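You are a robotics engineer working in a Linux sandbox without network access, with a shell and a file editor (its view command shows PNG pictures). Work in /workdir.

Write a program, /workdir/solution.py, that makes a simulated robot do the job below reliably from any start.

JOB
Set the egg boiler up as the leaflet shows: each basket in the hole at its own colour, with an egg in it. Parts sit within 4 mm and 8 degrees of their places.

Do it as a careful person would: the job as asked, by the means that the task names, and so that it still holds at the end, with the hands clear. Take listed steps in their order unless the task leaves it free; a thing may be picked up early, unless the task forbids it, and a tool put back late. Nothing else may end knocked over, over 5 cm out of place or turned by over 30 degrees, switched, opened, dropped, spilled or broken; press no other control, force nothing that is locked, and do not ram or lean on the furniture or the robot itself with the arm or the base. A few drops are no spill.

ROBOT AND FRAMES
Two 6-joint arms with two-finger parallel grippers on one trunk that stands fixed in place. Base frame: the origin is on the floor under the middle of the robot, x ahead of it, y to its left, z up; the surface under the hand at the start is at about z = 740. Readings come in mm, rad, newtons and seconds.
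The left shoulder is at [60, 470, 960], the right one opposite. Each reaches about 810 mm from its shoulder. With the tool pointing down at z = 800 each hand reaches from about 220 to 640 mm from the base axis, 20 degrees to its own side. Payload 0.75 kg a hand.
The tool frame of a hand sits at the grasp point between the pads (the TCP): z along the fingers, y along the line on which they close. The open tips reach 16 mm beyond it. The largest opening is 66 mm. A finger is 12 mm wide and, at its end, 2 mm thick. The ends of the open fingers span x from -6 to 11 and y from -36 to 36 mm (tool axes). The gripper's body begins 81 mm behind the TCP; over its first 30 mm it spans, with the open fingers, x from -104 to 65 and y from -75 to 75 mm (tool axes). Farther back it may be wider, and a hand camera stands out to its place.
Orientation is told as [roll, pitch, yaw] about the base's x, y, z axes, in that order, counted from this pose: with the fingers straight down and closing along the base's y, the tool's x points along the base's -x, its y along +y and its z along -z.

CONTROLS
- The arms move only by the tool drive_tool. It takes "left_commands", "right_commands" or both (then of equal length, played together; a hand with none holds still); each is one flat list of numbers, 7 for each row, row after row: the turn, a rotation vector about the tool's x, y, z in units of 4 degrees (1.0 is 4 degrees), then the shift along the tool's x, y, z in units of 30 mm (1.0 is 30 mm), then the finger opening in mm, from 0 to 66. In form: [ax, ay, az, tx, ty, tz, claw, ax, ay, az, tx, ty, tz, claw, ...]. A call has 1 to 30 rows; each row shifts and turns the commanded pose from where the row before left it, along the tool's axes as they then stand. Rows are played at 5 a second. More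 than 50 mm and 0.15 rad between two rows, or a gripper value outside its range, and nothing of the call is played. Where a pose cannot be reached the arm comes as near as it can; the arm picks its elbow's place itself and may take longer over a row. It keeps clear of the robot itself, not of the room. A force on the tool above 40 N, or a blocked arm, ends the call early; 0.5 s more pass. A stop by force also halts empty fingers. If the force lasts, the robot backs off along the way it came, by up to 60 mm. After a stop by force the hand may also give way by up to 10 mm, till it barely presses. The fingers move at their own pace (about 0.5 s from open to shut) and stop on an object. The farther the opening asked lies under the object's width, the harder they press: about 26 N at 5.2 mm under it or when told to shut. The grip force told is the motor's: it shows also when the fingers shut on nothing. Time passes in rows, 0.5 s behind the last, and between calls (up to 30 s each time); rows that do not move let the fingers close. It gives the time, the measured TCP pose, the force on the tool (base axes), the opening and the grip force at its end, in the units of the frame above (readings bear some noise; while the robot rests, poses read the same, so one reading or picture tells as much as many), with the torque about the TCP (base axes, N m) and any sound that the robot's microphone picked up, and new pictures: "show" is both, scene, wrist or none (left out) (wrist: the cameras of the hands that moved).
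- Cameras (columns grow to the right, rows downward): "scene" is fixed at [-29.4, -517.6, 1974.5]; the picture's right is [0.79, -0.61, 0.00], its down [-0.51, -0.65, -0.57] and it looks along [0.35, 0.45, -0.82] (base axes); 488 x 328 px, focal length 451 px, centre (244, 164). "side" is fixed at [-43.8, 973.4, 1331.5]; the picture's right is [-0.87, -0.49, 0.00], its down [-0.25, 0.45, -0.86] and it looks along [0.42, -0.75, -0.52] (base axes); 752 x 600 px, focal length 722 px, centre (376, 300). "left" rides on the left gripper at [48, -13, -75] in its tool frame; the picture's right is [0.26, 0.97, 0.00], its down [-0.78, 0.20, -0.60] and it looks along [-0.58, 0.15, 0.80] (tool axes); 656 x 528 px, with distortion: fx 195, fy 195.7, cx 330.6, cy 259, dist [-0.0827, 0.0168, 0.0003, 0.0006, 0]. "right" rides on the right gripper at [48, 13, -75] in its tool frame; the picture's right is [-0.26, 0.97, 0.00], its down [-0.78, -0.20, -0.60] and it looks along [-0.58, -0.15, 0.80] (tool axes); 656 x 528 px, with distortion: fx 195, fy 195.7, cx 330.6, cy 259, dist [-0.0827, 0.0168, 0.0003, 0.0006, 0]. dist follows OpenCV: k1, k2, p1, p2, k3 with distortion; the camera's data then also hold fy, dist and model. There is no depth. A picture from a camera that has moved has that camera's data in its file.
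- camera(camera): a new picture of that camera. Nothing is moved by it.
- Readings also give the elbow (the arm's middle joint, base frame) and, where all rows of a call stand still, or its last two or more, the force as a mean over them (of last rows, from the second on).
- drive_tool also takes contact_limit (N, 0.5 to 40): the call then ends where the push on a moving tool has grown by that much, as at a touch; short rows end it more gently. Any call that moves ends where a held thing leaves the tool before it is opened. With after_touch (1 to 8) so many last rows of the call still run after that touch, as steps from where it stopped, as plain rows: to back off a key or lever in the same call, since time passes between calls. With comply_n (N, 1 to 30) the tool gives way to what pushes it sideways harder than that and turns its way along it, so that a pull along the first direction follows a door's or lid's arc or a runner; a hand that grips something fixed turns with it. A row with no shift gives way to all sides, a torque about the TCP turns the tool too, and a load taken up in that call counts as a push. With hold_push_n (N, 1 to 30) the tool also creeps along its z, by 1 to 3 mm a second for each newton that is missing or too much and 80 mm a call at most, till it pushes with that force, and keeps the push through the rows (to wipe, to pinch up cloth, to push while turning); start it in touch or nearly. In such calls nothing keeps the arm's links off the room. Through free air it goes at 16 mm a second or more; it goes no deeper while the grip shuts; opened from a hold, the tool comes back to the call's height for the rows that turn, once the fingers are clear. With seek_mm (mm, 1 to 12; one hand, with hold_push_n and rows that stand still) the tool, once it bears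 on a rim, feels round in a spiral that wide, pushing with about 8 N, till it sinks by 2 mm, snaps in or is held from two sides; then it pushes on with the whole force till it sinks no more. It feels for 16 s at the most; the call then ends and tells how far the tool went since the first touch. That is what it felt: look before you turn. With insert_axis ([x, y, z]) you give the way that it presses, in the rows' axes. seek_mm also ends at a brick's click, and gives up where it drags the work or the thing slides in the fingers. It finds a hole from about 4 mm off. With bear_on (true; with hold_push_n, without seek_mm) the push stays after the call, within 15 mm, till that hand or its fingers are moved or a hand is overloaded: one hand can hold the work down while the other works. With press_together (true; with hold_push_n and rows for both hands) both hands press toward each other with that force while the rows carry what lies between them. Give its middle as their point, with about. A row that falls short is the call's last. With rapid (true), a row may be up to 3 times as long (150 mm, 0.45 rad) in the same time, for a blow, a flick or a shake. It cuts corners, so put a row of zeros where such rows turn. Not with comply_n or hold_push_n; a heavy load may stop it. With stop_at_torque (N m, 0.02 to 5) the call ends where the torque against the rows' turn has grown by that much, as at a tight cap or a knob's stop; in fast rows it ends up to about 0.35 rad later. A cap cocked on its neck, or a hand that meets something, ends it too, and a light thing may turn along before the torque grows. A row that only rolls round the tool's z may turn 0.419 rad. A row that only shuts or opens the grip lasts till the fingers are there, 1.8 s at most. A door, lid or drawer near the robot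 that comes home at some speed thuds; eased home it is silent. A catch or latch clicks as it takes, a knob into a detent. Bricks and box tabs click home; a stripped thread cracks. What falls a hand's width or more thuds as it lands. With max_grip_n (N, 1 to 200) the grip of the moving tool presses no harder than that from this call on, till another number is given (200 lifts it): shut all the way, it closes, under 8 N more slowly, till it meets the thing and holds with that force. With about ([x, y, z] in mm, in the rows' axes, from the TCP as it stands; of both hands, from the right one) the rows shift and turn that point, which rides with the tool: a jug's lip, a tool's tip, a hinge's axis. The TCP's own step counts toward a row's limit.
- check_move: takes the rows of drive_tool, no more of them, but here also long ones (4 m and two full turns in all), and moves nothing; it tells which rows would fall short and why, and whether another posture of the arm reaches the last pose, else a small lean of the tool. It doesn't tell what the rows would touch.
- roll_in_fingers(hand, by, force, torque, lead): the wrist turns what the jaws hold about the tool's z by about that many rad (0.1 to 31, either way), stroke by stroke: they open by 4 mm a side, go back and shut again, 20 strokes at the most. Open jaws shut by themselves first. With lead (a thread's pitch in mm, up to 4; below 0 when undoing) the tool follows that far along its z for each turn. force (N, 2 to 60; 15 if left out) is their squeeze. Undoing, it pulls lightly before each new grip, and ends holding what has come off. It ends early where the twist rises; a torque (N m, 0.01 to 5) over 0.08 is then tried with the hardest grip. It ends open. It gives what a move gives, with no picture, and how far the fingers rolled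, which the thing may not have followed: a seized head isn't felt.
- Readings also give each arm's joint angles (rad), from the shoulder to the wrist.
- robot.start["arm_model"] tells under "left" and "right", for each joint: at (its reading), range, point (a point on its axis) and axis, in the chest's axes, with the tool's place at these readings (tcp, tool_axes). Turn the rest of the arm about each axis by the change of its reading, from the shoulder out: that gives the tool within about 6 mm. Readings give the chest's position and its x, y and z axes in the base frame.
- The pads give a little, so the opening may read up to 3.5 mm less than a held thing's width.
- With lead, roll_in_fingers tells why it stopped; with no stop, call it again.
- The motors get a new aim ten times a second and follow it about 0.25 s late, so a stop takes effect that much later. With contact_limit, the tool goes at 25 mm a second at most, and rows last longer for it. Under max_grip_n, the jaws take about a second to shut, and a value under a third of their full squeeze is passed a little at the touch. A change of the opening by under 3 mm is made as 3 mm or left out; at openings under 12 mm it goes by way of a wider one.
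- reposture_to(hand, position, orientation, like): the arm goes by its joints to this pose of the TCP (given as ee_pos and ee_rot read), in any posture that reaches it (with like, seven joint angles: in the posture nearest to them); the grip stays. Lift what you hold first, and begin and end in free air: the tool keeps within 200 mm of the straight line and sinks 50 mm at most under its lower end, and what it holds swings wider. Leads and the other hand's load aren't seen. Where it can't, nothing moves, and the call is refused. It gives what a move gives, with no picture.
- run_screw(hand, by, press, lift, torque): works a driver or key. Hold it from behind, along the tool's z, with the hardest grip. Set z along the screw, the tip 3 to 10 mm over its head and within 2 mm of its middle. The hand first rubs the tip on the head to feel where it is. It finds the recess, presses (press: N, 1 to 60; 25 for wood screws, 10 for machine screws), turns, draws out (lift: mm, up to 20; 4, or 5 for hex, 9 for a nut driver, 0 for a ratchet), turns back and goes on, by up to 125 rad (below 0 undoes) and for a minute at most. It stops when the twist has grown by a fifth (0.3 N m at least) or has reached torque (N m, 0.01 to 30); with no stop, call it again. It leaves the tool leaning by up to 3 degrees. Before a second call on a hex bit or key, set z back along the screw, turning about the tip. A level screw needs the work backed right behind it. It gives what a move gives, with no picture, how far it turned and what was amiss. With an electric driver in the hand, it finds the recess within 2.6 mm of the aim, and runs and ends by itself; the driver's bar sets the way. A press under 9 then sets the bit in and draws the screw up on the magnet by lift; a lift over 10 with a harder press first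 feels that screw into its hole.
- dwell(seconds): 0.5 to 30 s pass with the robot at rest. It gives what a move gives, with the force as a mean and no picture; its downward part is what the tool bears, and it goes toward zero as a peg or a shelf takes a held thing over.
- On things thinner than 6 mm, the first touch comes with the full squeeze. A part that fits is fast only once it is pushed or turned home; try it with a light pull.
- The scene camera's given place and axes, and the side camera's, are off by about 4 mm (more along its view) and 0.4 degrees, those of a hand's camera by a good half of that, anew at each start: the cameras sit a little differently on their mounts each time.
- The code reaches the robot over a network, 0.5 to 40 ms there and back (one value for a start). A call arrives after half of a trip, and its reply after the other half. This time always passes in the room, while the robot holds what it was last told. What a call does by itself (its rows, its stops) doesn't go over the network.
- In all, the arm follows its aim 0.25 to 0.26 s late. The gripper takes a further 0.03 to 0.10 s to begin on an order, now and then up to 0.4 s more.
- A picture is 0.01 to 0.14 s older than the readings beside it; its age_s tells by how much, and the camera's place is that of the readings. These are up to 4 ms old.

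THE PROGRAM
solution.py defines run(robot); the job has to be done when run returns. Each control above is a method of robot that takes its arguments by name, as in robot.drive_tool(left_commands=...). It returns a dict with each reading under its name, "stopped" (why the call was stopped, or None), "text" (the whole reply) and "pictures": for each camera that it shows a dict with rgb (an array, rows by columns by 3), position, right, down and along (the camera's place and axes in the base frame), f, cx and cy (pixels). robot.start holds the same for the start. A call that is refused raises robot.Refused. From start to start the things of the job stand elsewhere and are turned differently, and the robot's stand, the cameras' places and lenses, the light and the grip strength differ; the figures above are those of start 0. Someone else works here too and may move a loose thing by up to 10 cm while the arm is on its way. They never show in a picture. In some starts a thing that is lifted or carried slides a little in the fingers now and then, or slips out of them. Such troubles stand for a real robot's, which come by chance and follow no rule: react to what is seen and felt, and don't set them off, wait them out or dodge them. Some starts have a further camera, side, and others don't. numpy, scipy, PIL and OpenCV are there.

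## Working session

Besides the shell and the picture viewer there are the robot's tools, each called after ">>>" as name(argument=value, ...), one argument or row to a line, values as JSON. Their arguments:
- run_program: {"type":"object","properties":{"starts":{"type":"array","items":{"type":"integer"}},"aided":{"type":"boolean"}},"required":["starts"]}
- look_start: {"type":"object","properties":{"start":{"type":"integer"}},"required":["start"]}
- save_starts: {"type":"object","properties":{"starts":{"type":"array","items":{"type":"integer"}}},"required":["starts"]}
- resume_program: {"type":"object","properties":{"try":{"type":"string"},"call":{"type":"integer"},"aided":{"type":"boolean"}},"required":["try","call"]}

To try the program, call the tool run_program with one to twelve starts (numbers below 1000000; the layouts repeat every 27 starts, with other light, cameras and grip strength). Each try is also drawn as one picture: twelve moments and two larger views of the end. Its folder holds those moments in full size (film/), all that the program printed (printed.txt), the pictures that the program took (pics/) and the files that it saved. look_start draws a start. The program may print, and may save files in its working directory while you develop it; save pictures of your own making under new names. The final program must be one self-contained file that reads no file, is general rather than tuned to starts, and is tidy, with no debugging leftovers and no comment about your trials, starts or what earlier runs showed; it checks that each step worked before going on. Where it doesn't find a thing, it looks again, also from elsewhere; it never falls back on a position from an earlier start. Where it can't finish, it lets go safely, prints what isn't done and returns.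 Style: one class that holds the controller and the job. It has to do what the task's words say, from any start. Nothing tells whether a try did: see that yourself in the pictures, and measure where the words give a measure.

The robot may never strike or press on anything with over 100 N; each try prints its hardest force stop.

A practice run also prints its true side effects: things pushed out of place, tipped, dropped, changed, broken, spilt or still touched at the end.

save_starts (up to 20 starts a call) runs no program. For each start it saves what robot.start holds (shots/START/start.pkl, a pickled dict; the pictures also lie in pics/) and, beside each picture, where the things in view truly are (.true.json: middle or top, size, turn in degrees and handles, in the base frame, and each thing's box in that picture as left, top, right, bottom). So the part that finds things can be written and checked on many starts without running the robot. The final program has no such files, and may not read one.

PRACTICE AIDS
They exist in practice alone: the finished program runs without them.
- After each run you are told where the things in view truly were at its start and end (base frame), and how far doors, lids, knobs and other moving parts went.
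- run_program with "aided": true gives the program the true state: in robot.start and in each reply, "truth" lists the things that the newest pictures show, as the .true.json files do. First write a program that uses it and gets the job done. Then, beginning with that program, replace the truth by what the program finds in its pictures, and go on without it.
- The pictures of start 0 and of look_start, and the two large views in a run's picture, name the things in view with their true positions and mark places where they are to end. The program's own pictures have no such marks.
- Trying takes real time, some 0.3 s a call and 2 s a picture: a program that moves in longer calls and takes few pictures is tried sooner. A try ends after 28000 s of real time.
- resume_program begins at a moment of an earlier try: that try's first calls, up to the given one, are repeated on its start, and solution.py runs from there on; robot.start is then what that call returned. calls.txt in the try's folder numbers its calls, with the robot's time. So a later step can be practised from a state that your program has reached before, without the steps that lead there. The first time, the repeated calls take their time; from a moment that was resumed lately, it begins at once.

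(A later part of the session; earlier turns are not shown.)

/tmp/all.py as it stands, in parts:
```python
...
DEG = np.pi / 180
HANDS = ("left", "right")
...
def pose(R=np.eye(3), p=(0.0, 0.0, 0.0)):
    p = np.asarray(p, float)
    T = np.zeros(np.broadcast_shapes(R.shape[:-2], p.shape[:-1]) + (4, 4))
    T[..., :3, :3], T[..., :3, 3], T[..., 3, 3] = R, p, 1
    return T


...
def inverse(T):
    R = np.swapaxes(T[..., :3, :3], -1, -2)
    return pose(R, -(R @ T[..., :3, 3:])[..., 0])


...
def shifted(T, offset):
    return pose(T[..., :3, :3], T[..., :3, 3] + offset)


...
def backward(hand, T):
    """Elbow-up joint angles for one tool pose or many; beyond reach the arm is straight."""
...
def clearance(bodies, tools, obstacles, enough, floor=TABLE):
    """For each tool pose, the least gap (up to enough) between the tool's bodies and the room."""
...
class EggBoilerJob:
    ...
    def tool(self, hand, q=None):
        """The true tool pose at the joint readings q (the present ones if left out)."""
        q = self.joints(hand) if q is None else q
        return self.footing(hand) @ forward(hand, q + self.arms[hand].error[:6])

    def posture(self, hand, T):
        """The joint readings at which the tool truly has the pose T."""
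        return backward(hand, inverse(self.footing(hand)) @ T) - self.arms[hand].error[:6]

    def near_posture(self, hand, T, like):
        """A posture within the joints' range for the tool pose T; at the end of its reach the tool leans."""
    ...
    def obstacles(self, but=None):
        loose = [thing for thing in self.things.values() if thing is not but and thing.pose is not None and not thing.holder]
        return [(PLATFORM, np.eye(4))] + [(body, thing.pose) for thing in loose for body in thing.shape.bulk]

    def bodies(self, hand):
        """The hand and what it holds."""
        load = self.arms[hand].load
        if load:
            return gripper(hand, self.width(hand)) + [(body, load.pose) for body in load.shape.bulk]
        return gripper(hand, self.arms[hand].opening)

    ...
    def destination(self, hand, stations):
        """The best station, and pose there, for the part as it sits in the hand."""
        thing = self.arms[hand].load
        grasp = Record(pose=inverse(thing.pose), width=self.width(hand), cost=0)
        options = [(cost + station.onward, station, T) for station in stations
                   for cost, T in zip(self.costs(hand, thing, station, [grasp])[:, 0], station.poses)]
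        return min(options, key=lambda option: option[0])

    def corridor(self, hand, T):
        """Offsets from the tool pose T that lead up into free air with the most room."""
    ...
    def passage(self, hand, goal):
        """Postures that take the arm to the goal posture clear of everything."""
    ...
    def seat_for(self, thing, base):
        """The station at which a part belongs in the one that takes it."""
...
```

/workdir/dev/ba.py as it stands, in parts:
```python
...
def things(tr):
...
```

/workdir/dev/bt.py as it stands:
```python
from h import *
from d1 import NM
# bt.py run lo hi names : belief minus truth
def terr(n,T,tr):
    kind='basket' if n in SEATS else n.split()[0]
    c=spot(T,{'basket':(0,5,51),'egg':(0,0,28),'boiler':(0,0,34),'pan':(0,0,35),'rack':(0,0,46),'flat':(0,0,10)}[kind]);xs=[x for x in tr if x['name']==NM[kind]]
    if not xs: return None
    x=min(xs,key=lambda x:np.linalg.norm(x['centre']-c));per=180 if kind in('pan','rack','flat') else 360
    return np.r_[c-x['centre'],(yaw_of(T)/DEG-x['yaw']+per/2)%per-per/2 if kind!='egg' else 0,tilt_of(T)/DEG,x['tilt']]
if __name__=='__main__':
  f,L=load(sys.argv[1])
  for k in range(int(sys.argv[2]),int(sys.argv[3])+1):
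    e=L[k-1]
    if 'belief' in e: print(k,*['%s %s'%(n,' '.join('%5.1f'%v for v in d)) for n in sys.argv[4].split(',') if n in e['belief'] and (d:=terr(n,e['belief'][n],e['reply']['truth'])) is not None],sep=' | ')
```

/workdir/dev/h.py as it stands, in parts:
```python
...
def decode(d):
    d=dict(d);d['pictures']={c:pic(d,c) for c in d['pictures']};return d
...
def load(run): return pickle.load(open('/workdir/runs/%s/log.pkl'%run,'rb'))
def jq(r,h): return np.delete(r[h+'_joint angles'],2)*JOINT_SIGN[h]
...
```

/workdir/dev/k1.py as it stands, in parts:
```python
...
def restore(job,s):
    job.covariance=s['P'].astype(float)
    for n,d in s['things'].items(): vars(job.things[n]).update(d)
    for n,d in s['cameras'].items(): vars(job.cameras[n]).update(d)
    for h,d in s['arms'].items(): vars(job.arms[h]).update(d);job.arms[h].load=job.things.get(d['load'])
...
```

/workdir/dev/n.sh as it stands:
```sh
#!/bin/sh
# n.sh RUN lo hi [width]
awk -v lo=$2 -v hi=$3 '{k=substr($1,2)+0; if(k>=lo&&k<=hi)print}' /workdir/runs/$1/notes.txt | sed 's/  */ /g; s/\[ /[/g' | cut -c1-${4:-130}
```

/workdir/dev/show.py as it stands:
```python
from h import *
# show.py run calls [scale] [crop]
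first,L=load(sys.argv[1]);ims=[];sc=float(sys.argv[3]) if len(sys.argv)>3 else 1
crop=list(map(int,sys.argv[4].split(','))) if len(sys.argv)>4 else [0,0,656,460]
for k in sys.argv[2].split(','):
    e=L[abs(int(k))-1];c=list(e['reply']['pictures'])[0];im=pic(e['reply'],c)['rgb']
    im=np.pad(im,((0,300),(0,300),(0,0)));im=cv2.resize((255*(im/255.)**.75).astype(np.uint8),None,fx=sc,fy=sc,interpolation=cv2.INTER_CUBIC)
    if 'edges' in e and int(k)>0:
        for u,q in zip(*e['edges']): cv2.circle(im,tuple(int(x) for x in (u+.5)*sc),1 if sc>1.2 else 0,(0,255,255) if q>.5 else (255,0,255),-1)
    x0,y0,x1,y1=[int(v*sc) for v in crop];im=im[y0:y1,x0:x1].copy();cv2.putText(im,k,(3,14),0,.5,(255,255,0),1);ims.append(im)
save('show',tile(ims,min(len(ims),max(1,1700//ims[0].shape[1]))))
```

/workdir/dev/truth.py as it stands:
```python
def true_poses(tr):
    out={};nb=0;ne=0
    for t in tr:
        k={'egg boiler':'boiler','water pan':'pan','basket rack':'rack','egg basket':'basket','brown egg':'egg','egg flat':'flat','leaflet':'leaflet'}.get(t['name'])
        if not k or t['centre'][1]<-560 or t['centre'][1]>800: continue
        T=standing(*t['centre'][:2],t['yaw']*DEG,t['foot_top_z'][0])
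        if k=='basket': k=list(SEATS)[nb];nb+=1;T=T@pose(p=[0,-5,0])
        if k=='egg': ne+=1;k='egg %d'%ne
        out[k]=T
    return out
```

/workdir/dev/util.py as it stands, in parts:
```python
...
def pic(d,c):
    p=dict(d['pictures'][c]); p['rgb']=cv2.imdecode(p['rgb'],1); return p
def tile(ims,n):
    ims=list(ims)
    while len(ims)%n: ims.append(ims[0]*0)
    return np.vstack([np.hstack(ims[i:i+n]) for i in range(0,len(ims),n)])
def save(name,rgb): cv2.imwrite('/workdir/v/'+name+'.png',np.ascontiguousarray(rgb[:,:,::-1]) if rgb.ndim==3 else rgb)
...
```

```bash
cd /workdir/dev && export OMP_NUM_THREADS=1 OPENBLAS_NUM_THREADS=1 && python3 - <<'E'
from h import *
f,L=load('011_start69')
for k in (31,33,34,35,36,37,39,40,44,45,46):
    e=L[k-1]
    if e['call']!='drive_tool': continue
    R=e['reply'];print(k,len(e['args']['left_commands'])//7,jq(R,'left'),'goal',e['goal']['left'],R['left_ee_pos'],R['left_ft_force'],'reach' in R['text'])
from k1 import restore
class Job(EggBoilerJob):
    def note(s,*a): pass
job=Job(Record(start=decode(f)));restore(job,L[37]['before']);job.reading=L[36]['reply']
pan=job.things['pan'];pan.pose=inverse(L[37]['tools']['left'])@L[37]['belief']['pan']
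print([t for t in L[37]['reply']['truth'] if 'pan' in t['name']])
c,st,seat=job.destination('left',[job.seat_for(pan,job.things['boiler'])]);T=st.base.pose@seat@inverse(pan.pose);way=job.corridor('left',T)
P=job.passage('left',job.near_posture('left',shifted(T,way[-1]),job.posture('left',T)))
for q in P[:8]: print(q,job.tool('left',q)[:3,3],clearance(job.bodies('left'),job.tool('left',q)[None],job.obstacles(),50))
E
python3 show.py 011_start69 22,38 1
```

```text
34 3 [0.08 1.11 0.58 0.09 1.24 2.85] goal [0.08 1.11 0.58 0.1  1.25 2.85] [691.5, 538.2, 809.1] [0.3, -0.4, -4.0] False
35 3 [0.08 1.11 0.57 0.1  1.26 2.85] goal [0.08 1.1  0.57 0.1  1.26 2.85] [690.0, 538.6, 813.7] [2.9, -0.4, -5.0] False
36 4 [0.08 1.11 0.54 0.1  1.31 2.86] goal [0.08 1.09 0.54 0.1  1.3  2.85] [688.1, 539.1, 823.7] [1.6, -0.9, -7.3] False
37 5 [0.08 1.09 0.47 0.1  1.38 2.86] goal [0.08 1.08 0.49 0.1  1.36 2.86] [691.0, 539.2, 853.7] [1.8, 1.0, -6.6] False
39 23 [0.07 1.1  0.43 0.1  1.46 2.87] goal [-0.75  0.76  0.96  0.23  1.55  0.77] [682.5, 536.5, 863.0] [2.4, 0.1, -1.8] False
40 23 [0.07 1.07 0.53 0.11 1.46 2.88] goal [-0.75  0.76  0.96  0.23  1.55  0.77] [663.6, 536.6, 841.8] [-0.6, 0.8, -3.3] False
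44 5 [0.07 1.01 0.5  0.11 1.54 2.89] goal [0.07 1.03 0.47 0.11 1.55 2.89] [660.7, 536.6, 887.9] [8.3, 0.8, -5.8] False
45 20 [-0.76  0.74  0.97  0.26  1.54  0.78] goal [-0.75  0.76  0.96  0.23  1.55  0.77] [474.9, 147.0, 909.3] [0.1, -0.6, -1.1] False
[{'name': 'water pan', 'centre': [724.0, 479.0, 817.0], 'size': [212.0, 147.0, 70.0], 'yaw': 23.0, 'tilt': 4, 'foot_top_z': [776.0, 858.0]}]
[0.08 1.07 0.49 0.1  1.37 2.86] [690.89 549.68 865.22] [45.91]
[0.08 1.03 0.48 0.1  1.39 2.86] [690.95 549.68 886.06] [49.31]
[0.08 0.98 0.48 0.1  1.41 2.87] [689.75 549.57 917.28] [48.9]
[0.08 0.94 0.48 0.1  1.44 2.87] [686.99 549.31 948.41] [50.]
[0.07 0.9  0.48 0.1  1.46 2.84] [683.19 541.32 971.53] [50.]
[0.01 0.89 0.49 0.11 1.48 2.71] [679.36 510.21 970.64] [50.]
[-0.04  0.88  0.51  0.12  1.5   2.58] [673.85 479.29 969.88] [50.]
[-0.09  0.87  0.52  0.13  1.53  2.45] [666.69 448.78 969.28] [50.]
```

View /workdir/v/show.png

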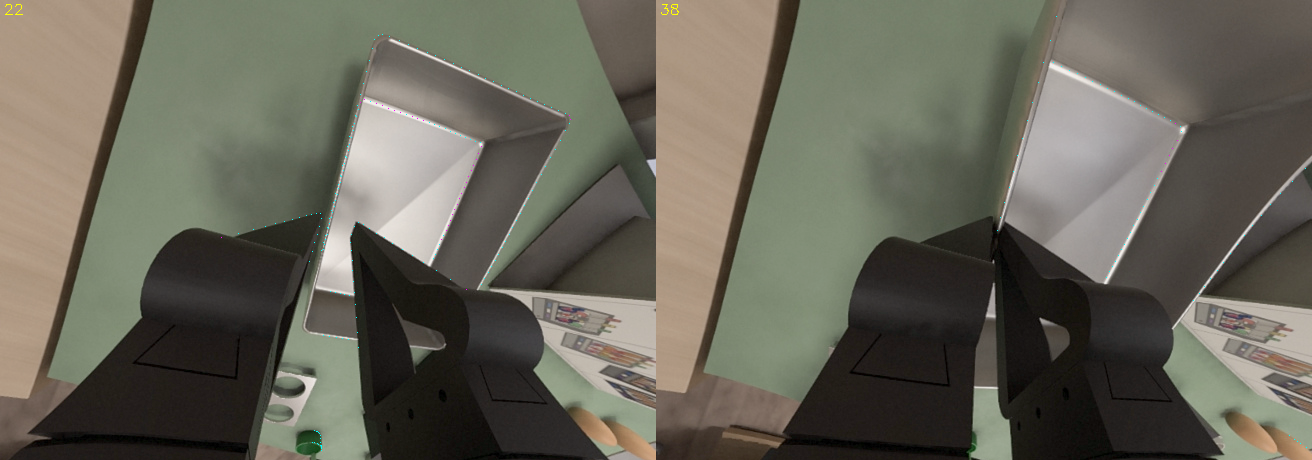

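```bash
cd /workdir/dev && export OMP_NUM_THREADS=1 OPENBLAS_NUM_THREADS=1 && python3 - <<'E'
from h import *
f,L=load('011_start69')
save('show',tile([cv2.resize(pic(f,c)['rgb'],(800,560)) for c in f['pictures'] if c not in HANDS],2))
for k in (39,40,45):
    e=L[k-1];prev=[x for x in L[:k-1] if x['call']!='camera'][-1]
    rows=np.reshape(e['args']['left_commands'],(-1,7));T=e['aim']['left'];out=[T]
    for r in rows[::-1]:
        T=T@inverse(pose(Rotation.from_rotvec(r[:3]*4*DEG).as_matrix(),r[3:6]*30));out.append(T)
    out=np.array(out[::-1]);print(k,e['reply']['clock']-prev['reply']['clock'])
    for T in out[:8]: print('  ',backward('left',T),T[:3,3].round())
E
```

```text
39 2.299999999999997
   [0.08 1.03 0.46 0.09 1.37 2.85] [699. 541. 898.]
   [0.08 1.01 0.46 0.09 1.38 2.86] [699. 541. 908.]
   [0.08 0.99 0.45 0.1  1.4  2.86] [698. 541. 928.]
   [0.08 0.94 0.43 0.1  1.43 2.86] [695. 540. 958.]
   [0.08 0.9  0.42 0.1  1.45 2.86] [691. 539. 987.]
   [0.06 0.86 0.43 0.1  1.48 2.84] [ 684.  531. 1006.]
   [0.01 0.85 0.46 0.11 1.49 2.71] [ 680.  500. 1003.]
   [-0.04  0.84  0.49  0.12  1.51  2.58] [ 674.  469. 1000.]
40 1.9000000000000057
   [0.07 1.09 0.43 0.1  1.46 2.87] [682. 537. 863.]
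   [0.07 1.06 0.45 0.1  1.46 2.88] [682. 536. 880.]
   [0.07 1.01 0.47 0.1  1.46 2.88] [681. 536. 902.]
   [0.07 0.94 0.5  0.1  1.46 2.88] [679. 536. 935.]
   [0.07 0.88 0.52 0.11 1.47 2.88] [675. 535. 967.]
   [0.06 0.83 0.53 0.11 1.49 2.85] [670. 527. 991.]
   [0.01 0.82 0.53 0.12 1.51 2.72] [667. 496. 994.]
   [-0.05  0.82  0.53  0.12  1.54  2.58] [663. 466. 995.]
45 4.900000000000006
   [0.07 0.98 0.5  0.11 1.54 2.89] [661. 536. 906.]
   [0.07 0.96 0.5  0.11 1.55 2.89] [661. 536. 917.]
   [0.07 0.92 0.51 0.11 1.56 2.89] [659. 535. 938.]
   [0.07 0.87 0.52 0.11 1.57 2.88] [655. 532. 966.]
   [0.01 0.86 0.53 0.12 1.58 2.74] [654. 502. 967.]
   [-0.04  0.85  0.55  0.13  1.59  2.61] [650. 471. 968.]
   [-0.1   0.84  0.57  0.13  1.6   2.47] [645. 441. 969.]
   [-0.15  0.83  0.58  0.14  1.61  2.33] [638. 411. 969.]
```

View /workdir/v/show.png

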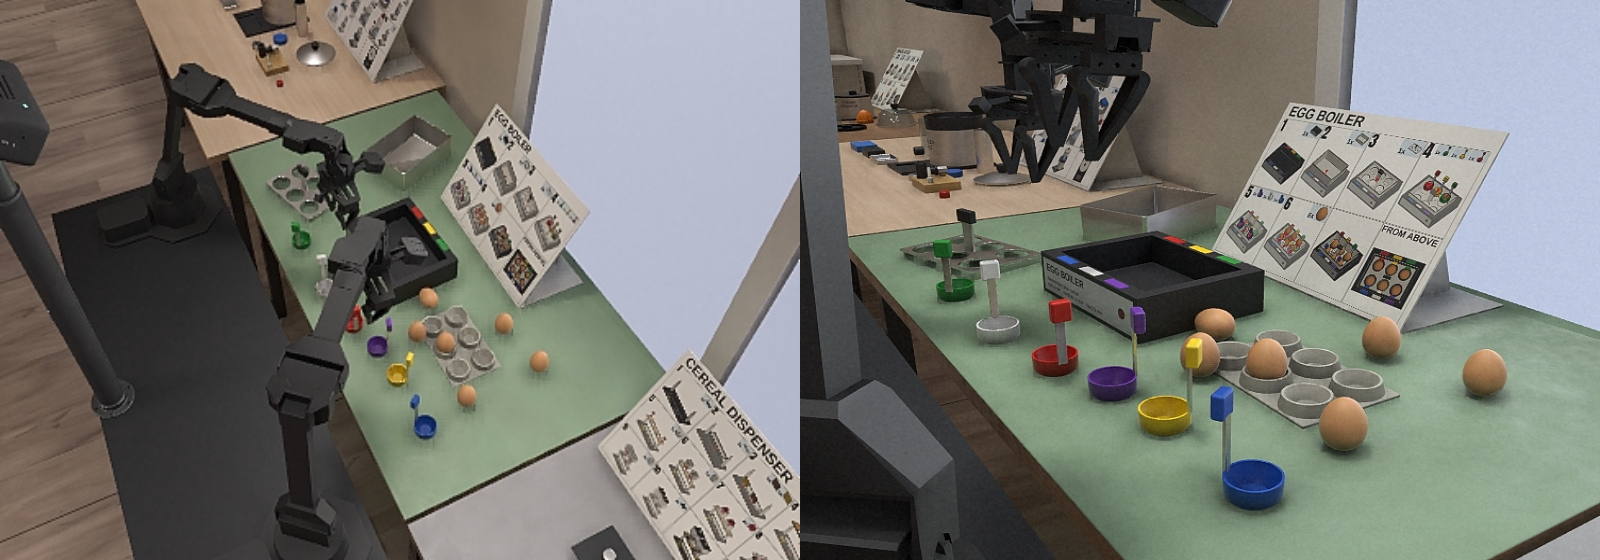

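```bash
cd /workdir/dev && export OMP_NUM_THREADS=1 OPENBLAS_NUM_THREADS=1 && ./n.sh 011_start66 50 66 110; python3 bt.py 011_start66 48 76 pan,boiler; ./n.sh 011_start65 470 540 140 | grep -v -E " (hop|guess) " | tail -32
```

```text
[50 124] hop l z747 err [-2.2 -1.7 -3.9] [-0.4 0.5 0.1] trim [-1.6 -0.1 -4. ]
[51 125] hop l z753 err [-2.5 -1. -3.7] [0.1 0.7 0.1] trim [0. 1.1 0.4]
[52 127] hop l z765 err [-1.7 0.1 -2.6] [0.1 0.7 -0.1] trim [0.8 1.6 3.6]
[54 128] look left pan:73/0.66
[54 128] place 0.49 boiler [0. 0. 20.]
[56 133] look left boil:42/0.82 pan:75/0.62 gree:31/0.79 whit:86/0.72
[58 135] look left boil:44/0.83 pan:75/0.62 gree:25/0.75 whit:84/0.72
[60 137] slid pan 0.31 0.59 0.08 0.18 [-1.7 9.1 6.5 -7.4 -0.1 0. ]
[60 137] look left boil:52/0.81 pan:86/0.61 gree:19/0.72 whit:77/0.71
[61 138] hop l z772 err [-4.4 2.3 -1.5] [1.1 6.7 -0.3] trim [-0.8 -1.1 0.3]
[62 140] hop l z765 err [-5.8 0.9 -4.1] [1.1 6.7 -0.6] trim [0.5 -1.8 1. ]
[63 141] hop l z758 err [-6.5 0.3 1.6] [1.2 6.5 -0.5] trim [3.8 -1.8 4.3]
[64 142] hop l z758 err [-5.2 1.1 2.4] [1.5 6. -0.5] trim [7.2 -1.4 2. ]
[65 143] hop l z758 err [-3.9 0.4 3. ] [1.2 5.4 -0.4] trim [9.2 -2.1 -0.9]
[66 144] hop l z758 err [-2.1 -1.8 1.8] [0.9 4.8 -0.5] trim [10.8 -2.2 -3.7]
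49 | pan   2.7   3.8   0.9   0.4   0.6   0.0 | boiler   2.8   3.8   0.6   0.2   0.1   0.0
54 | pan   0.7   4.2   0.8  -0.2   5.1   5.0 | boiler   2.8   3.8   0.6   0.2   0.1   0.0
56 | pan   1.4   3.5   1.5   0.3   1.8   1.0 | boiler   2.7   3.8   0.6   0.2   0.1   0.0
58 | pan   0.6   3.7   0.6   0.5   0.5   1.0 | boiler   2.5   3.9   0.6   0.1   0.1   0.0
60 | pan   0.9   5.3   6.0  -0.0   7.0   4.0 | boiler   2.2   3.7   0.6   0.1   0.1   0.0
69 | pan   0.5   2.8   2.3  -0.5   1.6   0.0 | boiler   1.5   3.8   0.6   0.4   0.1   0.0
[497 610] released yellow [529. 209.5 764.7] [1.6 0.1 0. 0.8] 0.78
[497 610] route green rack left 0.56 12 [4.4 0.5 0.6 2.7]
[499 612] look left boil:64/0.74 pan:71/0.75 rack:105/0.75 red:26/0.81 yell:44/0.84 gree:59/0.57 blue:5/0.84 purp:60/0.83 egg2:13/0.84 egg5:
[501 614] look left boil:70/0.77 pan:77/0.75 rack:104/0.71 red:28/0.83 yell:41/0.84 gree:55/0.54 purp:66/0.82 egg2:14/0.81 egg5:31/0.19 flat
[504 617] look left boil:70/0.78 pan:77/0.75 rack:103/0.72 red:29/0.82 yell:42/0.83 gree:56/0.58 purp:68/0.82 egg2:14/0.79 egg5:26/0.21 flat
[507 620] look left boil:68/0.79 pan:76/0.75 rack:101/0.68 red:30/0.81 yell:43/0.83 gree:54/0.60 purp:61/0.80 egg2:14/0.76 egg5:22/0.19 flat
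[507 620] bottom [-0.1 0.3 0.7] -0.12 [1. 0.1 0.1] [-0.3, -0.1, 0.8]
[508 621] width 10.80 33.10 [0.2 -0.2 0.8 -0. -0.1 2.5]
[509 621] look left boil:60/0.79 pan:41/0.70 rack:77/0.70 yell:5/0.83 gree:49/0.66 purp:70/0.81 egg2:4/0.72 egg5:23/0.19 flat:41/0.30
[509 621] place 0.30 boiler [63. 34. 24.]
[511 623] look left boil:61/0.79 pan:43/0.71 rack:81/0.68 yell:5/0.84 gree:49/0.73 purp:70/0.83 egg2:4/0.70 egg5:24/0.18 flat:41/0.31
[514 625] look left boil:59/0.77 pan:41/0.70 rack:75/0.73 yell:5/0.85 gree:49/0.69 purp:70/0.82 egg2:4/0.74 egg5:25/0.15 flat:43/0.27
[514 625] bottom [0.3 0.2 -1.1] -4.39 [2.5 -0.3 4.4] [6.5, -3.4, 5.8]
[516 626] look left boil:61/0.78 pan:75/0.74 rack:93/0.73 red:31/0.81 yell:37/0.79 gree:52/0.69 purp:70/0.82 egg2:14/0.79 egg5:24/0.16 flat:
[521 631] look left boil:65/0.74 pan:64/0.74 rack:94/0.75 red:26/0.81 yell:41/0.83 gree:57/0.62 purp:62/0.84 egg2:14/0.83 egg5:32/0.15 flat:
[521 631] released green [523.3 149.8 764.2] [1. 0.3 0.7 2.3] 0.62
[521 631] seek egg 5 False 32.68 0.15
[523 637] look left boil:31/0.73 pan:25/0.29 rack:18/0.51 yell:8/0.66 gree:36/0.75 egg3:26/0.15 egg4:11/0.27 egg5:35/0.08 egg6:20/0.10 flat:
[525 641] look left boil:25/0.80 pan:15/0.61 rack:8/0.86 gree:16/0.65 egg3:13/0.32 egg4:17/0.34 egg5:35/0.12 egg6:19/0.15 flat:115/0.33
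[527 647] look left boil:60/0.65 pan:36/0.64 rack:63/0.64 red:4/0.61 yell:23/0.25 gree:66/0.67 purp:46/0.75 egg1:38/0.10 egg3:35/0.13 egg4:1
[527 647] found egg 5 [580.9 42.7 739. ] 8.51 0.01 88.74 0.81
[527 647] inspect egg 5 [(1, 61), (1, 60), (80, 35), (175, 43), (175, 43), (175, 42), (75, 23), (1, 60)]
[527 647] seek egg 6 False 16.22 0.13
[530 660] look right boil:19/0.55 egg4:12/0.53 egg5:46/0.50 egg6:38/0.62 flat:11/0.44
[532 664] look right egg4:36/0.53 egg6:37/0.69
[534 669] look right boil:85/0.52 pan:12/0.23 egg4:38/0.80 egg5:32/0.21 egg6:33/0.80 flat:64/0.67
[534 669] found egg 6 [701.4 -86.5 740. ] 3.88 0.06 109.65 0.70
[534 669] inspect egg 6 [(3, 39), (3, 40), (80, 17), (174, 23), (172, 26), (172, 27), (22, 17), (2, 39)]
[534 669] route egg 5 green right 8.49 43 [123.5 28.7 0.1 0. ]
[536 681] look right boil:26/0.11 egg5:46/0.09 egg6:27/0.56
[536 681] SETBACK egg 5 does not show as expected
[540 686] seek boiler False 26.83 0.11
```

```bash
cd /workdir/dev && export OMP_NUM_THREADS=1 OPENBLAS_NUM_THREADS=1 && python3 sum.py 011 65 | sed -n '10,16p' | cut -c1-150; cat > ae.py <<'E'
from h import *
from bt import terr
# ae.py RUN calls : arm errors and belief errors at given calls
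f,L=load(sys.argv[1]);np.set_printoptions(precision=1)
for k in eval(sys.argv[2]):
    while 'belief' not in L[k-1]: k+=1
    e=L[k-1];c=e['args']['camera'];nx=next((x for x in L[k:] if 'before' in x),e)['before']
    a=nx['arms'].get(c,nx['arms']['left']);tr=e['reply']['truth']
    print(k,c[0],jq(L[k-2]['reply'] if L[k-2]['call']!='camera' else f,c)[[0,2]] if c in HANDS else '',a['error'][:6]/DEG,a['error'][6:9],*['%s(%s)%.1f'%(n.replace('egg ','e')[:3],','.join('%d'%round(x) for x in d[:3]),nx['things'][n]['match']) for n in sys.argv[3].split(',') if n in e['belief'] and nx['things'][n]['shown']>3 and (d:=terr(n,e['belief'][n],tr)) is not None])
E
python3 ae.py 011_start65 "[12,14,18,125,135,245,255,410,415,420,425,430,435,440,445,450,455,465,499,523,527,530,534,536]" "boiler,flat,egg 1,egg 2,egg 5,egg 6"
```

```text
 313 white>rac L12 c0 P b@348(2,-1,2|10) ok(1.4,0) 
 355 purple>rac L12 c0 P b@385(2,1,9|9) SETB@385(it does not go in) 
 389 purple>rac L12 c0 P ok(1.7,4) 
 406 e2>red L43 c4 P ok(3.1,0) 
 446 red>rac L12 c0 P ok(1.3,1) 
 472 yellow>rac L12 c0 P ok(1.6,1) 
 497 green>rac L12 c1 P ok(1.0,2) SEEK@521(e5 False 32.68 0.15) insp@527(e5) SEEK@527(e6 False 16.22 0.13) insp@534(e6) 
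12 l [0.2 1.5] [ 0.5  0.2  0.1 -1.8  1.7 -1.2] [7.  0.7 3. ] boi(0,-3,1)0.7
15 r [0.9 1.1] [ 0.1  0.   0.  -2.6  0.2  1.8] [-3.2  1.6 -0.2] boi(1,-3,1)0.7
19 r [0.3 1.4] [ 0.7 -0.2 -0.1 -2.7  0.4  2.2] [ 0.2 -1.5  1.4] boi(0,-3,1)0.9
125 l [-0.6  1.3] [ 0.3  0.6 -0.2 -1.6  2.1 -1.5] [9.6 0.  0.9] boi(3,-3,1)0.8
135 l [-1.   1.6] [ 0.3  0.5 -0.2 -1.8  2.1 -1.4] [10.1  0.6  1. ] boi(3,-4,1)0.8 e1(2,-6,0)0.8
245 r [0.7 1.9] [ 0.7 -0.1  0.1 -3.1  0.5  2.8] [0.9 1.7 2.6] boi(4,-4,1)0.8 fla(2,-4,1)0.7 e2(2,-4,0)0.8 e5(3,-5,0)0.8
258 r [0.7 1.9] [ 0.7 -0.   0.  -3.1  0.5  2.8] [0.5 2.2 2.2] fla(2,-4,1)0.7 e5(3,-5,0)0.8
410 l [-0.9  0.9] [ 0.3  0.3 -0.2 -1.8  1.9 -1.3] [9.6 1.3 1.4] boi(4,-2,1)0.8 fla(2,-3,1)0.7 e2(3,-3,0)0.8 e5(3,-3,0)0.7
417 l [-0.9  0.9] [ 0.3  0.4 -0.2 -1.8  1.9 -1.2] [9.8 1.2 1.3] boi(4,-2,1)0.8 fla(3,-3,1)0.7 e2(3,-3,0)0.8 e5(3,-3,0)0.7
424 l [-0.9  0.9] [ 0.3  0.4 -0.2 -1.9  1.9 -1.2] [10.1  0.8  1.5] boi(4,-2,1)0.8 fla(3,-3,1)0.7 e1(2,-3,0)0.6 e2(2,-3,0)0.8 e5(3,-4,0)0.8
427 l [-0.6  1.5] [ 0.3  0.3 -0.2 -1.8  1.9 -1.2] [9.6 1.1 1.4] boi(4,-2,1)0.8 e2(4,-2,0)0.8 e6(3,-3,0)0.8
431 l [-0.6  1.5] [ 0.3  0.3 -0.2 -1.8  1.9 -1.3] [9.8 2.2 1.1] boi(4,-1,1)0.8 e2(5,-2,1)0.8 e6(3,-3,0)0.8
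436 l [-0.6  1.6] [ 0.3  0.3 -0.2 -1.7  1.9 -1.3] [9.7 3.3 1. ] boi(4,0,1)0.9 e2(4,0,0)0.7 e6(3,-3,0)0.8
441 l [-0.6  1.6] [ 0.3  0.3 -0.2 -1.6  1.9 -1.2] [9.5 4.4 1.2] boi(4,1,1)0.8 e2(4,2,0)0.6 e6(3,-3,0)0.8
446 l [-0.6  1.5] [ 0.3  0.3 -0.2 -1.6  1.8 -1.2] [9.5 4.9 1.2] boi(4,2,1)0.8 e2(5,2,0)0.8 e6(3,-3,0)0.7
451 l [-0.4  1.1] [ 0.3  0.3 -0.2 -1.6  1.8 -1.2] [9.4 6.3 1.1] boi(4,4,1)0.8 e2(4,4,0)0.8
458 l [-0.4  1.1] [ 0.3  0.3 -0.2 -1.6  1.8 -1.1] [9.4 7.4 1.1] boi(4,5,1)0.8 e2(5,6,1)0.7
465 l [-0.4  1.1] [ 0.3  0.3 -0.2 -1.6  1.8 -1. ] [9.6 8.7 1.1] boi(5,7,1)0.8 e2(4,8,0)0.7
499 l [-0.6  0.8] [ 0.4  0.3 -0.2 -1.6  2.  -0.6] [10.4 15.2  0.8] boi(7,14,1)0.7 e2(7,15,1)0.8 e5(3,-3,0)0.2
523 l [-0.8  1. ] [ 0.4  0.3 -0.3 -1.9  2.1 -0.5] [11.5 18.2  0.4] boi(8,17,1)0.7 fla(3,-1,1)0.2 e5(3,-2,0)0.1 e6(3,-3,0)0.1
527 l [-0.6  1. ] [ 0.3  0.3 -0.3 -1.9  2.2 -0.5] [11.7 19.9  0.8] boi(8,17,1)0.6 fla(3,-2,1)0.3 e1(2,-2,0)0.1 e5(3,-2,0)0.8 e6(3,-3,0)0.1
530 r [0.4 1. ] [ 0.5 -0.   0.4 -2.3  0.5  2.9] [4.  4.1 4.5] boi(8,17,1)0.5 fla(2,-2,1)0.4 e5(4,15,0)0.5 e6(3,-3,0)0.6
534 r [0.4 1.1] [ 0.6  0.   0.6 -2.5  0.1  3.2] [5.3 2.6 5.6] boi(8,17,1)0.5 fla(2,-1,1)0.7 e5(4,15,0)0.2 e6(4,-4,0)0.8
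536 r [0.7 0.9] [ 0.5  0.2  0.5 -2.6 -0.   2.9] [4.1 4.5 6.6] boi(8,17,1)0.1 e5(5,15,0)0.1 e6(4,-4,0)0.6
```

```bash
cd /workdir/dev && export OMP_NUM_THREADS=1 OPENBLAS_NUM_THREADS=1 && python3 - <<'E'
from h import *
import re
f,L=load('011_start71')
print([(j['range']) for j in (f['arm_model']['left']['joints'] if 'joints' in f['arm_model']['left'] else f['arm_model']['left'])])
for r in sorted(glob.glob('/workdir/runs/01[01]_*')):
    f,L=load(os.path.basename(r));Q=[];oor=[]
    for k,e in enumerate(L):
        if e['call']=='drive_tool' and 'reply' in e:
            h='left' if 'left_commands' in e['args'] else 'right';Q.append(np.r_[jq(e['reply'],h),backward(h,e['aim'][h])])
            if 'out of reach' in e['reply']['text']: oor.append((k+1,Q[-1][[7,8,10]].round(2).tolist(),e['reply']['text'].split('\n')[-1][:90]))
    Q=np.array(Q);print(r[-11:],'q2max',Q[:,[1,7]].max(0),'q3min',Q[:,[2,8]].min(0),len(oor),oor[:1])
E
./n.sh 011_start64 588 604 200 | grep -v hop; python3 show.py 011_start64 597,600,602,604 1.3 170,90,490,380
```

```text
[590 746] look left boil:20/0.84 pan:21/0.60 rack:61/0.70 red:12/0.68 yell:28/0.79 blue:45/0.55 egg2:9/0.70 egg6:22/0.71 whit:17/0.53
[590 746] bottom [1.1 -0.4 -0.7] 0.27 [1. -0.6 -0.4] [-0.9, 0.0, 0.6]
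[592 748] look left boil:17/0.86 pan:20/0.64 rack:60/0.70 red:11/0.75 yell:28/0.77 blue:49/0.51 egg2:11/0.65 egg6:27/0.70 whit:20/0.49
[597 754] look left boil:101/0.80 pan:45/0.68 rack:93/0.76 red:22/0.80 yell:45/0.80 gree:26/0.72 blue:75/0.50 egg2:18/0.77 egg4:14/0.67 egg5:8/0.73 egg6:28/0.49 whit:20/0.62
[597 754] SETBACK egg 6 does not show as expected
[597 754] seek egg 6 False 28.04 0.49
[599 757] look left boil:126/0.81 pan:73/0.70 rack:107/0.67 red:40/0.79 yell:35/0.77 blue:36/0.70 purp:41/0.79 egg2:23/0.70 egg6:17/0.78 flat:30/0.70 whit:53/0.61
[601 762] look left boil:54/0.82 pan:59/0.73 rack:161/0.68 red:57/0.53 yell:73/0.72 gree:37/0.66 blue:48/0.66 purp:6/0.82 egg1:3/0.72 egg2:32/0.69 egg3:20/0.68 egg4:23/0.62 egg5:19/0.60 egg6:34/0.57 f
[604 772] look left boil:129/0.63 pan:50/0.58 rack:57/0.60 red:4/0.75 yell:29/0.75 gree:21/0.75 blue:25/0.81 purp:16/0.85 egg2:8/0.67 egg4:23/0.63 egg6:7/0.56 whit:61/0.66
[604 772] guess egg 6 [452.7 234.4 767.9] 3.29 0.03 59.19 0.65
[604 772] guess egg 6 [455.1 233.1 767.7] 2.80 4.65 58.90 0.64
[604 772] guess egg 6 [428.1 232.6 802.8] 1.22 115.23 55.95 0.62
[604 772] guess egg 6 [425.1 222.2 789.7] 21.42 91.86 60.92 0.54
[604 772] guess egg 6 [434.6 205.6 801.4] 54.72 93.13 72.18 0.40
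[604 772] guess egg 6 [448.4 201.3 803.3] 81.86 96.18 78.59 0.42
[604 772] guess egg 6 [469.8 224.6 803.7] 157.11 109.59 69.94 0.49
[604 772] guess egg 6 [452.7 234.5 767.9] -59.78 0.05 59.22 0.64
[604 772] guess egg 6 [454.7 233.3 767.8] -60.13 3.92 58.40 0.64
[604 772] found egg 6 [452.7 234.4 767.9] 3.29 0.03 59.19 0.65
[604 772] inspect egg 6 [(16, 37), (19, 37), (74, 21), (150, 37), (157, 37), (133, 36), (130, 37), (8, 35)]
[604 772] route egg 6 blue left inf 43 [13.3 43.7 132.5 0. ]
[604 772] SETBACK there is no way to move itTraceback (most recent call last):
  File "<stdin>", line 4, in <module>
TypeError: string indices must be integers, not 'str'
Traceback (most recent call last):
  File "/workdir/dev/show.py", line 6, in <module>
    e=L[abs(int(k))-1];c=list(e['reply']['pictures'])[0];im=pic(e['reply'],c)['rgb']
                         ~~~~~~~~~~~~~~~~~~~~~~~~~~~~^^^
IndexError: list index out of range
```

View /workdir/v/show.png

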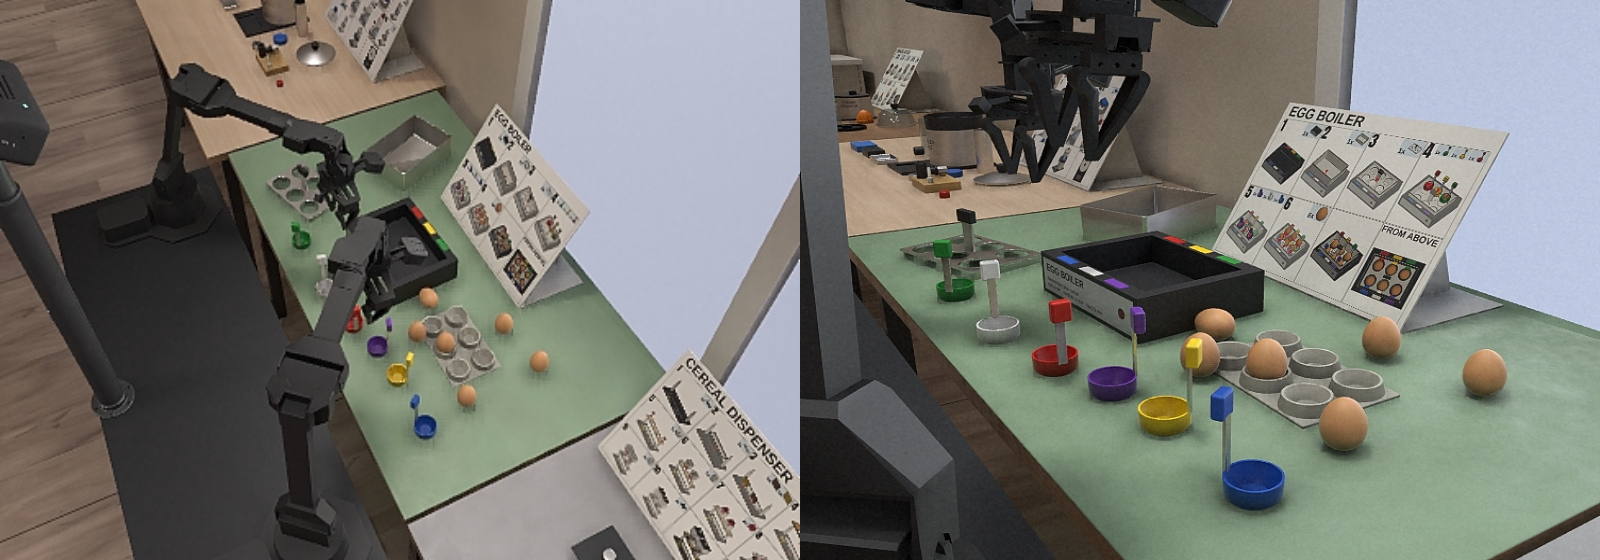

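```bash
cd /workdir/dev && export OMP_NUM_THREADS=1 OPENBLAS_NUM_THREADS=1 && python3 - <<'E'
from h import *
import re
f,L=load('011_start71')
print(re.findall(r"'range': (\[[^]]*\])",str(f['arm_model']['left'])))
for r in sorted(glob.glob('/workdir/runs/011_*')):
    f,L=load(os.path.basename(r));Q=[];oor=[]
    for k,e in enumerate(L):
        if e['call']=='drive_tool' and 'reply' in e:
            h='left' if 'left_commands' in e['args'] else 'right';Q.append(np.r_[jq(e['reply'],h),backward(h,e['aim'][h])])
            if 'out of reach' in e['reply']['text']: oor.append((k+1,Q[-1][[7,8,10]].round(2).tolist(),e['reply']['text'].split('\n')[-1][:90]))
    Q=np.array(Q);print(r[-2:],'q2max',Q[:,[1,7]].max(0),'q3min',Q[:,[2,8]].min(0),len(oor),oor[:1])
E
python3 ae.py 011_start64 "[520,560,580,590,597,601,604]" "boiler,rack,blue,egg 2,egg 6"; python3 show.py 011_start64 597,599,601,604 1.3 170,90,490,380
```

```text
['[[-3.05433, 3.05433]']
56 q2max [1.09 1.07] q3min [0.43 0.45] 0 []
59 q2max [1.1  1.08] q3min [0.56 0.54] 0 []
60 q2max [1.16 1.15] q3min [0.43 0.41] 0 []
61 q2max [1.16 1.12] q3min [0.4  0.45] 0 []
62 q2max [1.14 1.13] q3min [0.45 0.45] 0 []
64 q2max [1.13 1.11] q3min [0.61 0.6 ] 0 []
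65 q2max [1.14 1.11] q3min [0.45 0.4 ] 0 []
66 q2max [1.1  1.07] q3min [0.36 0.44] 0 []
67 q2max [1.15 1.14] q3min [0.41 0.46] 0 []
69 q2max [1.15 1.13] q3min [0.43 0.41] 0 []
70 q2max [1.18 1.16] q3min [0.58 0.55] 0 []
71 q2max [1.15 1.12] q3min [0.61 0.63] 0 []
521 l [-0.7  1.4] [-0.2 -0.5  0.1  0.1 -0.   2.2] [ 7.  -5.7  1.7] boi(4,-10,0)0.8 rac(4,-9,1)0.7 e2(5,-9,0)0.7 e6(2,-9,0)0.7
561 l [-1.1  1.2] [-0.2 -0.5  0.1  0.1 -0.1  1.9] [ 7.2 -6.4  1.6] boi(4,-9,0)0.5 e6(3,-9,0)0.8
580 l [-0.6  1.2] [-0.2 -0.5  0.1 -0.  -0.   2.1] [ 6.8 -6.7  1.8] boi(4,-10,0)0.8 rac(4,-9,1)0.8 blu(4,-10,0)0.8 e2(5,-9,0)0.7 e6(5,-9,0)0.7
590 l [-0.6  1.3] [-0.3 -0.5  0.1  0.1  0.   2.1] [ 7.  -7.5  2. ] boi(4,-11,0)0.8 rac(3,-9,1)0.7 blu(4,-11,-1)0.5 e2(4,-10,0)0.7 e6(5,-10,-1)0.7
597 l [-0.6  1.2] [-0.3 -0.5  0.2  0.1 -0.   2.2] [ 7.3 -7.5  1.9] boi(4,-11,0)0.8 rac(4,-10,1)0.8 blu(5,-11,0)0.5 e2(5,-10,0)0.8 e6(4,-10,0)0.5
601 l [-0.4  1.4] [-0.3 -0.5  0.2  0.  -0.   2.2] [ 7.8 -7.6  1.6] boi(4,-12,0)0.8 rac(5,-11,1)0.7 blu(5,-11,0)0.7 e2(5,-11,0)0.7 e6(5,-11,0)0.6
604 l [-0.8  1.7] [-0.3 -0.5  0.1  0.1  0.   2.3] [ 7.5 -8.1  1.5] boi(4,-12,0)0.6 rac(4,-11,1)0.6 blu(5,-11,0)0.8 e2(5,-12,0)0.7 e6(5,-11,0)0.4
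```

View /workdir/v/show.png

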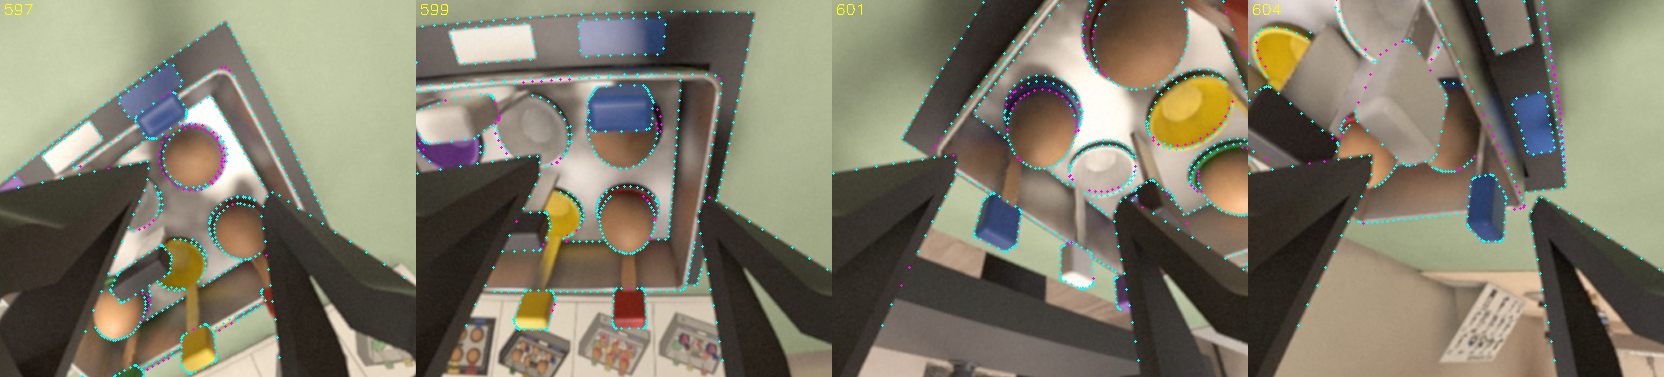

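```bash
cd /workdir/dev && export OMP_NUM_THREADS=1 OPENBLAS_NUM_THREADS=1 && python3 - <<'E'
from h import *
f,L=load('011_start71')
print(str(f['arm_model']['left'])[:1100])
f,L=load('011_start64')
for k in (585,590,592,597,604,640,700,800,897):
    while 'belief' not in L[k-1]: k-=1
    print(k,[(t['centre'],t['yaw'],t['tilt']) for t in L[k-1]['reply']['truth'] if abs(t['centre'][0]-446)<15 and abs(t['centre'][1]-248)<15])
E
```

```text
{'at': [0.09372, -0.01676, 0.0, 1.49906, -0.00192, 1.67447, 0.09128], 'range': [[-3.05433, 3.05433], [-1.81514, 1.22173], [0.0, 0.0], [0.03491, 3.10669], [-3.05433, 3.05433], [-1.8326, 2.19911], [-3.05433, 3.05433]], 'point': [[60.0, 470.0, -48.1], [60.0, 470.0, 0.0], [60.0, 470.0, 0.0], [114.3, 464.9, 301.0], [312.6, 446.3, 318.6], [411.8, 436.9, 327.5], [410.2, 437.3, 222.7]], 'axis': [[0.0, 0.0, -1.0], [0.0935, 0.9956, 0.0], [0.0, 0.0, 0.0], [0.0935, 0.9956, 0.0], [-0.9917, 0.0932, -0.0884], [0.0934, 0.9956, 0.0019], [0.015, -0.0034, 0.9999]], 'slides': [False, False, False, False, False, False, False], 'tcp': [408.9, 437.6, 127.8], 'tool_axes': [[-0.9999, 0.0013, 0.0142], [0.0014, 1.0, 0.0033], [-0.0142, 0.0034, -0.9999]]}
584 [([444.0, 248.0, 815.0], 85.0, 0), ([452.0, 246.0, 821.0], -16.0, 2)]
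590 [([443.0, 247.0, 815.0], 85.0, 0), ([447.0, 246.0, 796.0], -16.0, 1)]
592 [([443.0, 247.0, 815.0], 85.0, 0), ([448.0, 246.0, 796.0], -16.0, 2)]
597 [([443.0, 247.0, 815.0], 85.0, 0), ([448.0, 246.0, 796.0], -16.0, 2)]
604 [([443.0, 247.0, 815.0], 85.0, 0), ([448.0, 246.0, 796.0], -16.0, 2)]
640 [([443.0, 247.0, 815.0], 85.0, 0), ([448.0, 246.0, 796.0], -16.0, 2)]
700 [([443.0, 247.0, 815.0], 85.0, 0), ([448.0, 246.0, 796.0], -16.0, 1)]
800 [([443.0, 249.0, 815.0], 85.0, 0), ([447.0, 248.0, 796.0], -17.0, 0)]
897 [([443.0, 249.0, 815.0], 85.0, 0), ([448.0, 248.0, 796.0], -17.0, 0)]
```

```bash
cd /workdir/dev && export OMP_NUM_THREADS=1 OPENBLAS_NUM_THREADS=1 && python3 sum.py 011 56,59,60,61,62,67,70 q | cut -c1-330; python3 sum.py 011 61 | tail -3 | cut -c1-500; python3 ev.py 011_start61 | tr '|' '\n' | grep -E " e[a-z]+\(" | cut -c1-150
```

```text
== 56 calls 839 t 1055 
== 59 calls 970 t 1244 
 19 pan>boi L3 c1 slid@33(3,4,4) P STOP@39(clock: 97.8left_ee_pos: [427.7, 447.4, 9) SETB@39(stopped in row 4 (left hand): the held t) SEEK@39(pan True 86.00 0.40) 
 358 e6>red L43 c6 slid@370(-6,-0,3) slid@375(8,-1,-1) P ok(1.6,0) 
 480 e2>blu R43 c6 T slid@500(1,-2,5) 
 758 e3>whi L43 c2 STOP@776(clock: 971.4left_ee_pos: [357.0, -33.1, ) SETB@776(stopped in row 4 (left hand): the held t) SEEK@780(e3 True 31.14 0.82) 
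== 60 calls 999 t 1253 
 144 yellow>rac R12 c3 T slid@165(1,0,4) 
 180 yellow>rac L12 c1 P slid@207(0,2,4) ok(2.1,4) 
 223 green>rac L12 c0 P slid@246(-1,-1,5) b@251(-2,-0,-3|-2) ok(2.1,5) 
 258 green>rac L12 c0 P slid@274(-2,-1,5) ok(3.2,11) 
 429 e2>red R43 c9 SETB@441(e2 does not show as expected) SEEK@445(e2 False 44.11 0.59) insp@452(e2) 
 920 e5>whi L43 c2 P SETB@957(white does not show as expected) SEEK@961(white False 29.15 0.40) 
== 61 calls 1056 t 1395 
 142 yellow>rac L12 c2 P slid@162(1,2,8) ok(0.8,2) 
 330 purple>rac L12 c1 P slid@349(6,0,4) ok(1.8,3) 
 584 e5>blu L43 c4 P slid@617(-2,-0,5) b@617(2,-2,-6|1) ok(3.0,0) 
 729 e1>yel R43 c5 T STOP@748(clock: 933.7left_ee_pos: [335.6, 472.6, ) SETB@748(stopped in row 22 (right hand): the held) SEEK@748(e1 True 38.20 0.82) insp@765(e1) 
 765 e1>yel R43 c7 SETB@779(e1 does not show as expected) SEEK@783(e1 False 39.97 0.54) insp@790(e1) 
 828 e1>yel L43 c2 P SETB@865(yellow does not show as expected) SEEK@869(yellow False 42.00 0.41) 
 935 e2>whi L43 c2 P SETB@968(white does not show as expected) SEEK@972(e3 False 22.00 0.23) insp@980(e3) 
 980 e2>whi L43 c2 P SETB@995(white does not show as expected) SEEK@999(white False 19.23 0.42) 
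 1032 e3>gre L43 c11 SETB@1040(e3 does not show as expected) SEEK@1044(e3 False 35.94 0.54) insp@1050(e3)
== 62 calls 900 t 1130 
 472 e1>gre L43 c3 slid@491(4,-1,6) P ok(2.0,0) 
 593 e6>pur L43 c9 T SEEK@631(boiler False 13.00 0.20) 
 821 e2>whi L43 c2 P SETB@856(white does not show as expected) SEEK@860(white False 25.57 0.40) 
== 67 calls 813 t 987 
 768 e2>whi L43 c2 P slid@800(-4,-0,0) b@800(-1,-5,-1|0) ok(0.6,0)
== 70 calls 1192 t 1494 
 99 red>rac L12 c0 slid@117(0,-1,6) P ok(0.8,0) 
 234 blue>rac R12 c3 T b@269(-1,1,1|7) SETB@276(blue does not show as expected) SEEK@276(blue False 79.39 0.37) 
 346 green>rac L12 c0 slid@359(-4,-0,5) P ok(1.6,3) 
 504 e6>red L43 c9 SETB@515(e6 does not show as expected) SEEK@519(e6 False 38.52 0.62) insp@526(e6) 
 738 e5>blu L43 c10 SETB@746(e5 does not show as expected) SEEK@750(e5 False 44.82 0.54) insp@756(e5) 
 871 e1>pur L43 c3 P b@907(2,1,2|9) SETB@914(e1 does not show as expected) SEEK@914(e1 False 27.94 0.61) insp@920(e1) 
 920 e2>yel R43 c5 T SEEK@957(blue False 12.91 0.40) 
 1030 e4>whi R43 c7 SETB@1035(e4 does not show as expected) SEEK@1039(e4 False 45.70 0.58) insp@1045(e4) 
 1142 e2>yel L43 c3 slid@1163(2,4,1) P ok(0.9,0)
 980 e2>whi L43 c2 P SETB@995(white does not show as expected) SEEK@999(white False 19.23 0.42) 
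 1007 e2>whi L43 c2 P ok(1.3,0) 
 1032 e3>gre L43 c11 SETB@1040(e3 does not show as expected) SEEK@1044(e3 False 35.94 0.54) insp@1050(e3) rev(e1 3.98 52.10 0.71) rev(e2 1.87 67.32 0.73) rev(e3 4.85 67.27 0.69) rev(e4 2.11 64.72 0.66) rev(e5 1.29 69.64 0.66) rev(e6 2.20 72.31 0.66)
 439: ered(2,-1,0,0,1) 
 459: ered(0,0,10,0,1) 
 461: ered(-1,-2,2,0,2) 
 541: egreen(-3,-4,0,0,14) 
 619: eblue(-1,-3,0,0,0) 
 697: purple(-1,0,0,3,0) epurple(-1,0,0,0,0) 
 717: epurple(0,-1,3,0,1) 
 724: purple(-2,0,0,-1,0) epurple(-1,1,0,0,0) 
 895: eyellow(0,-1,0,0,0) 
 1027: egreen(-1,1,0,0,8) ewhite(1,0,0,0,0)
```

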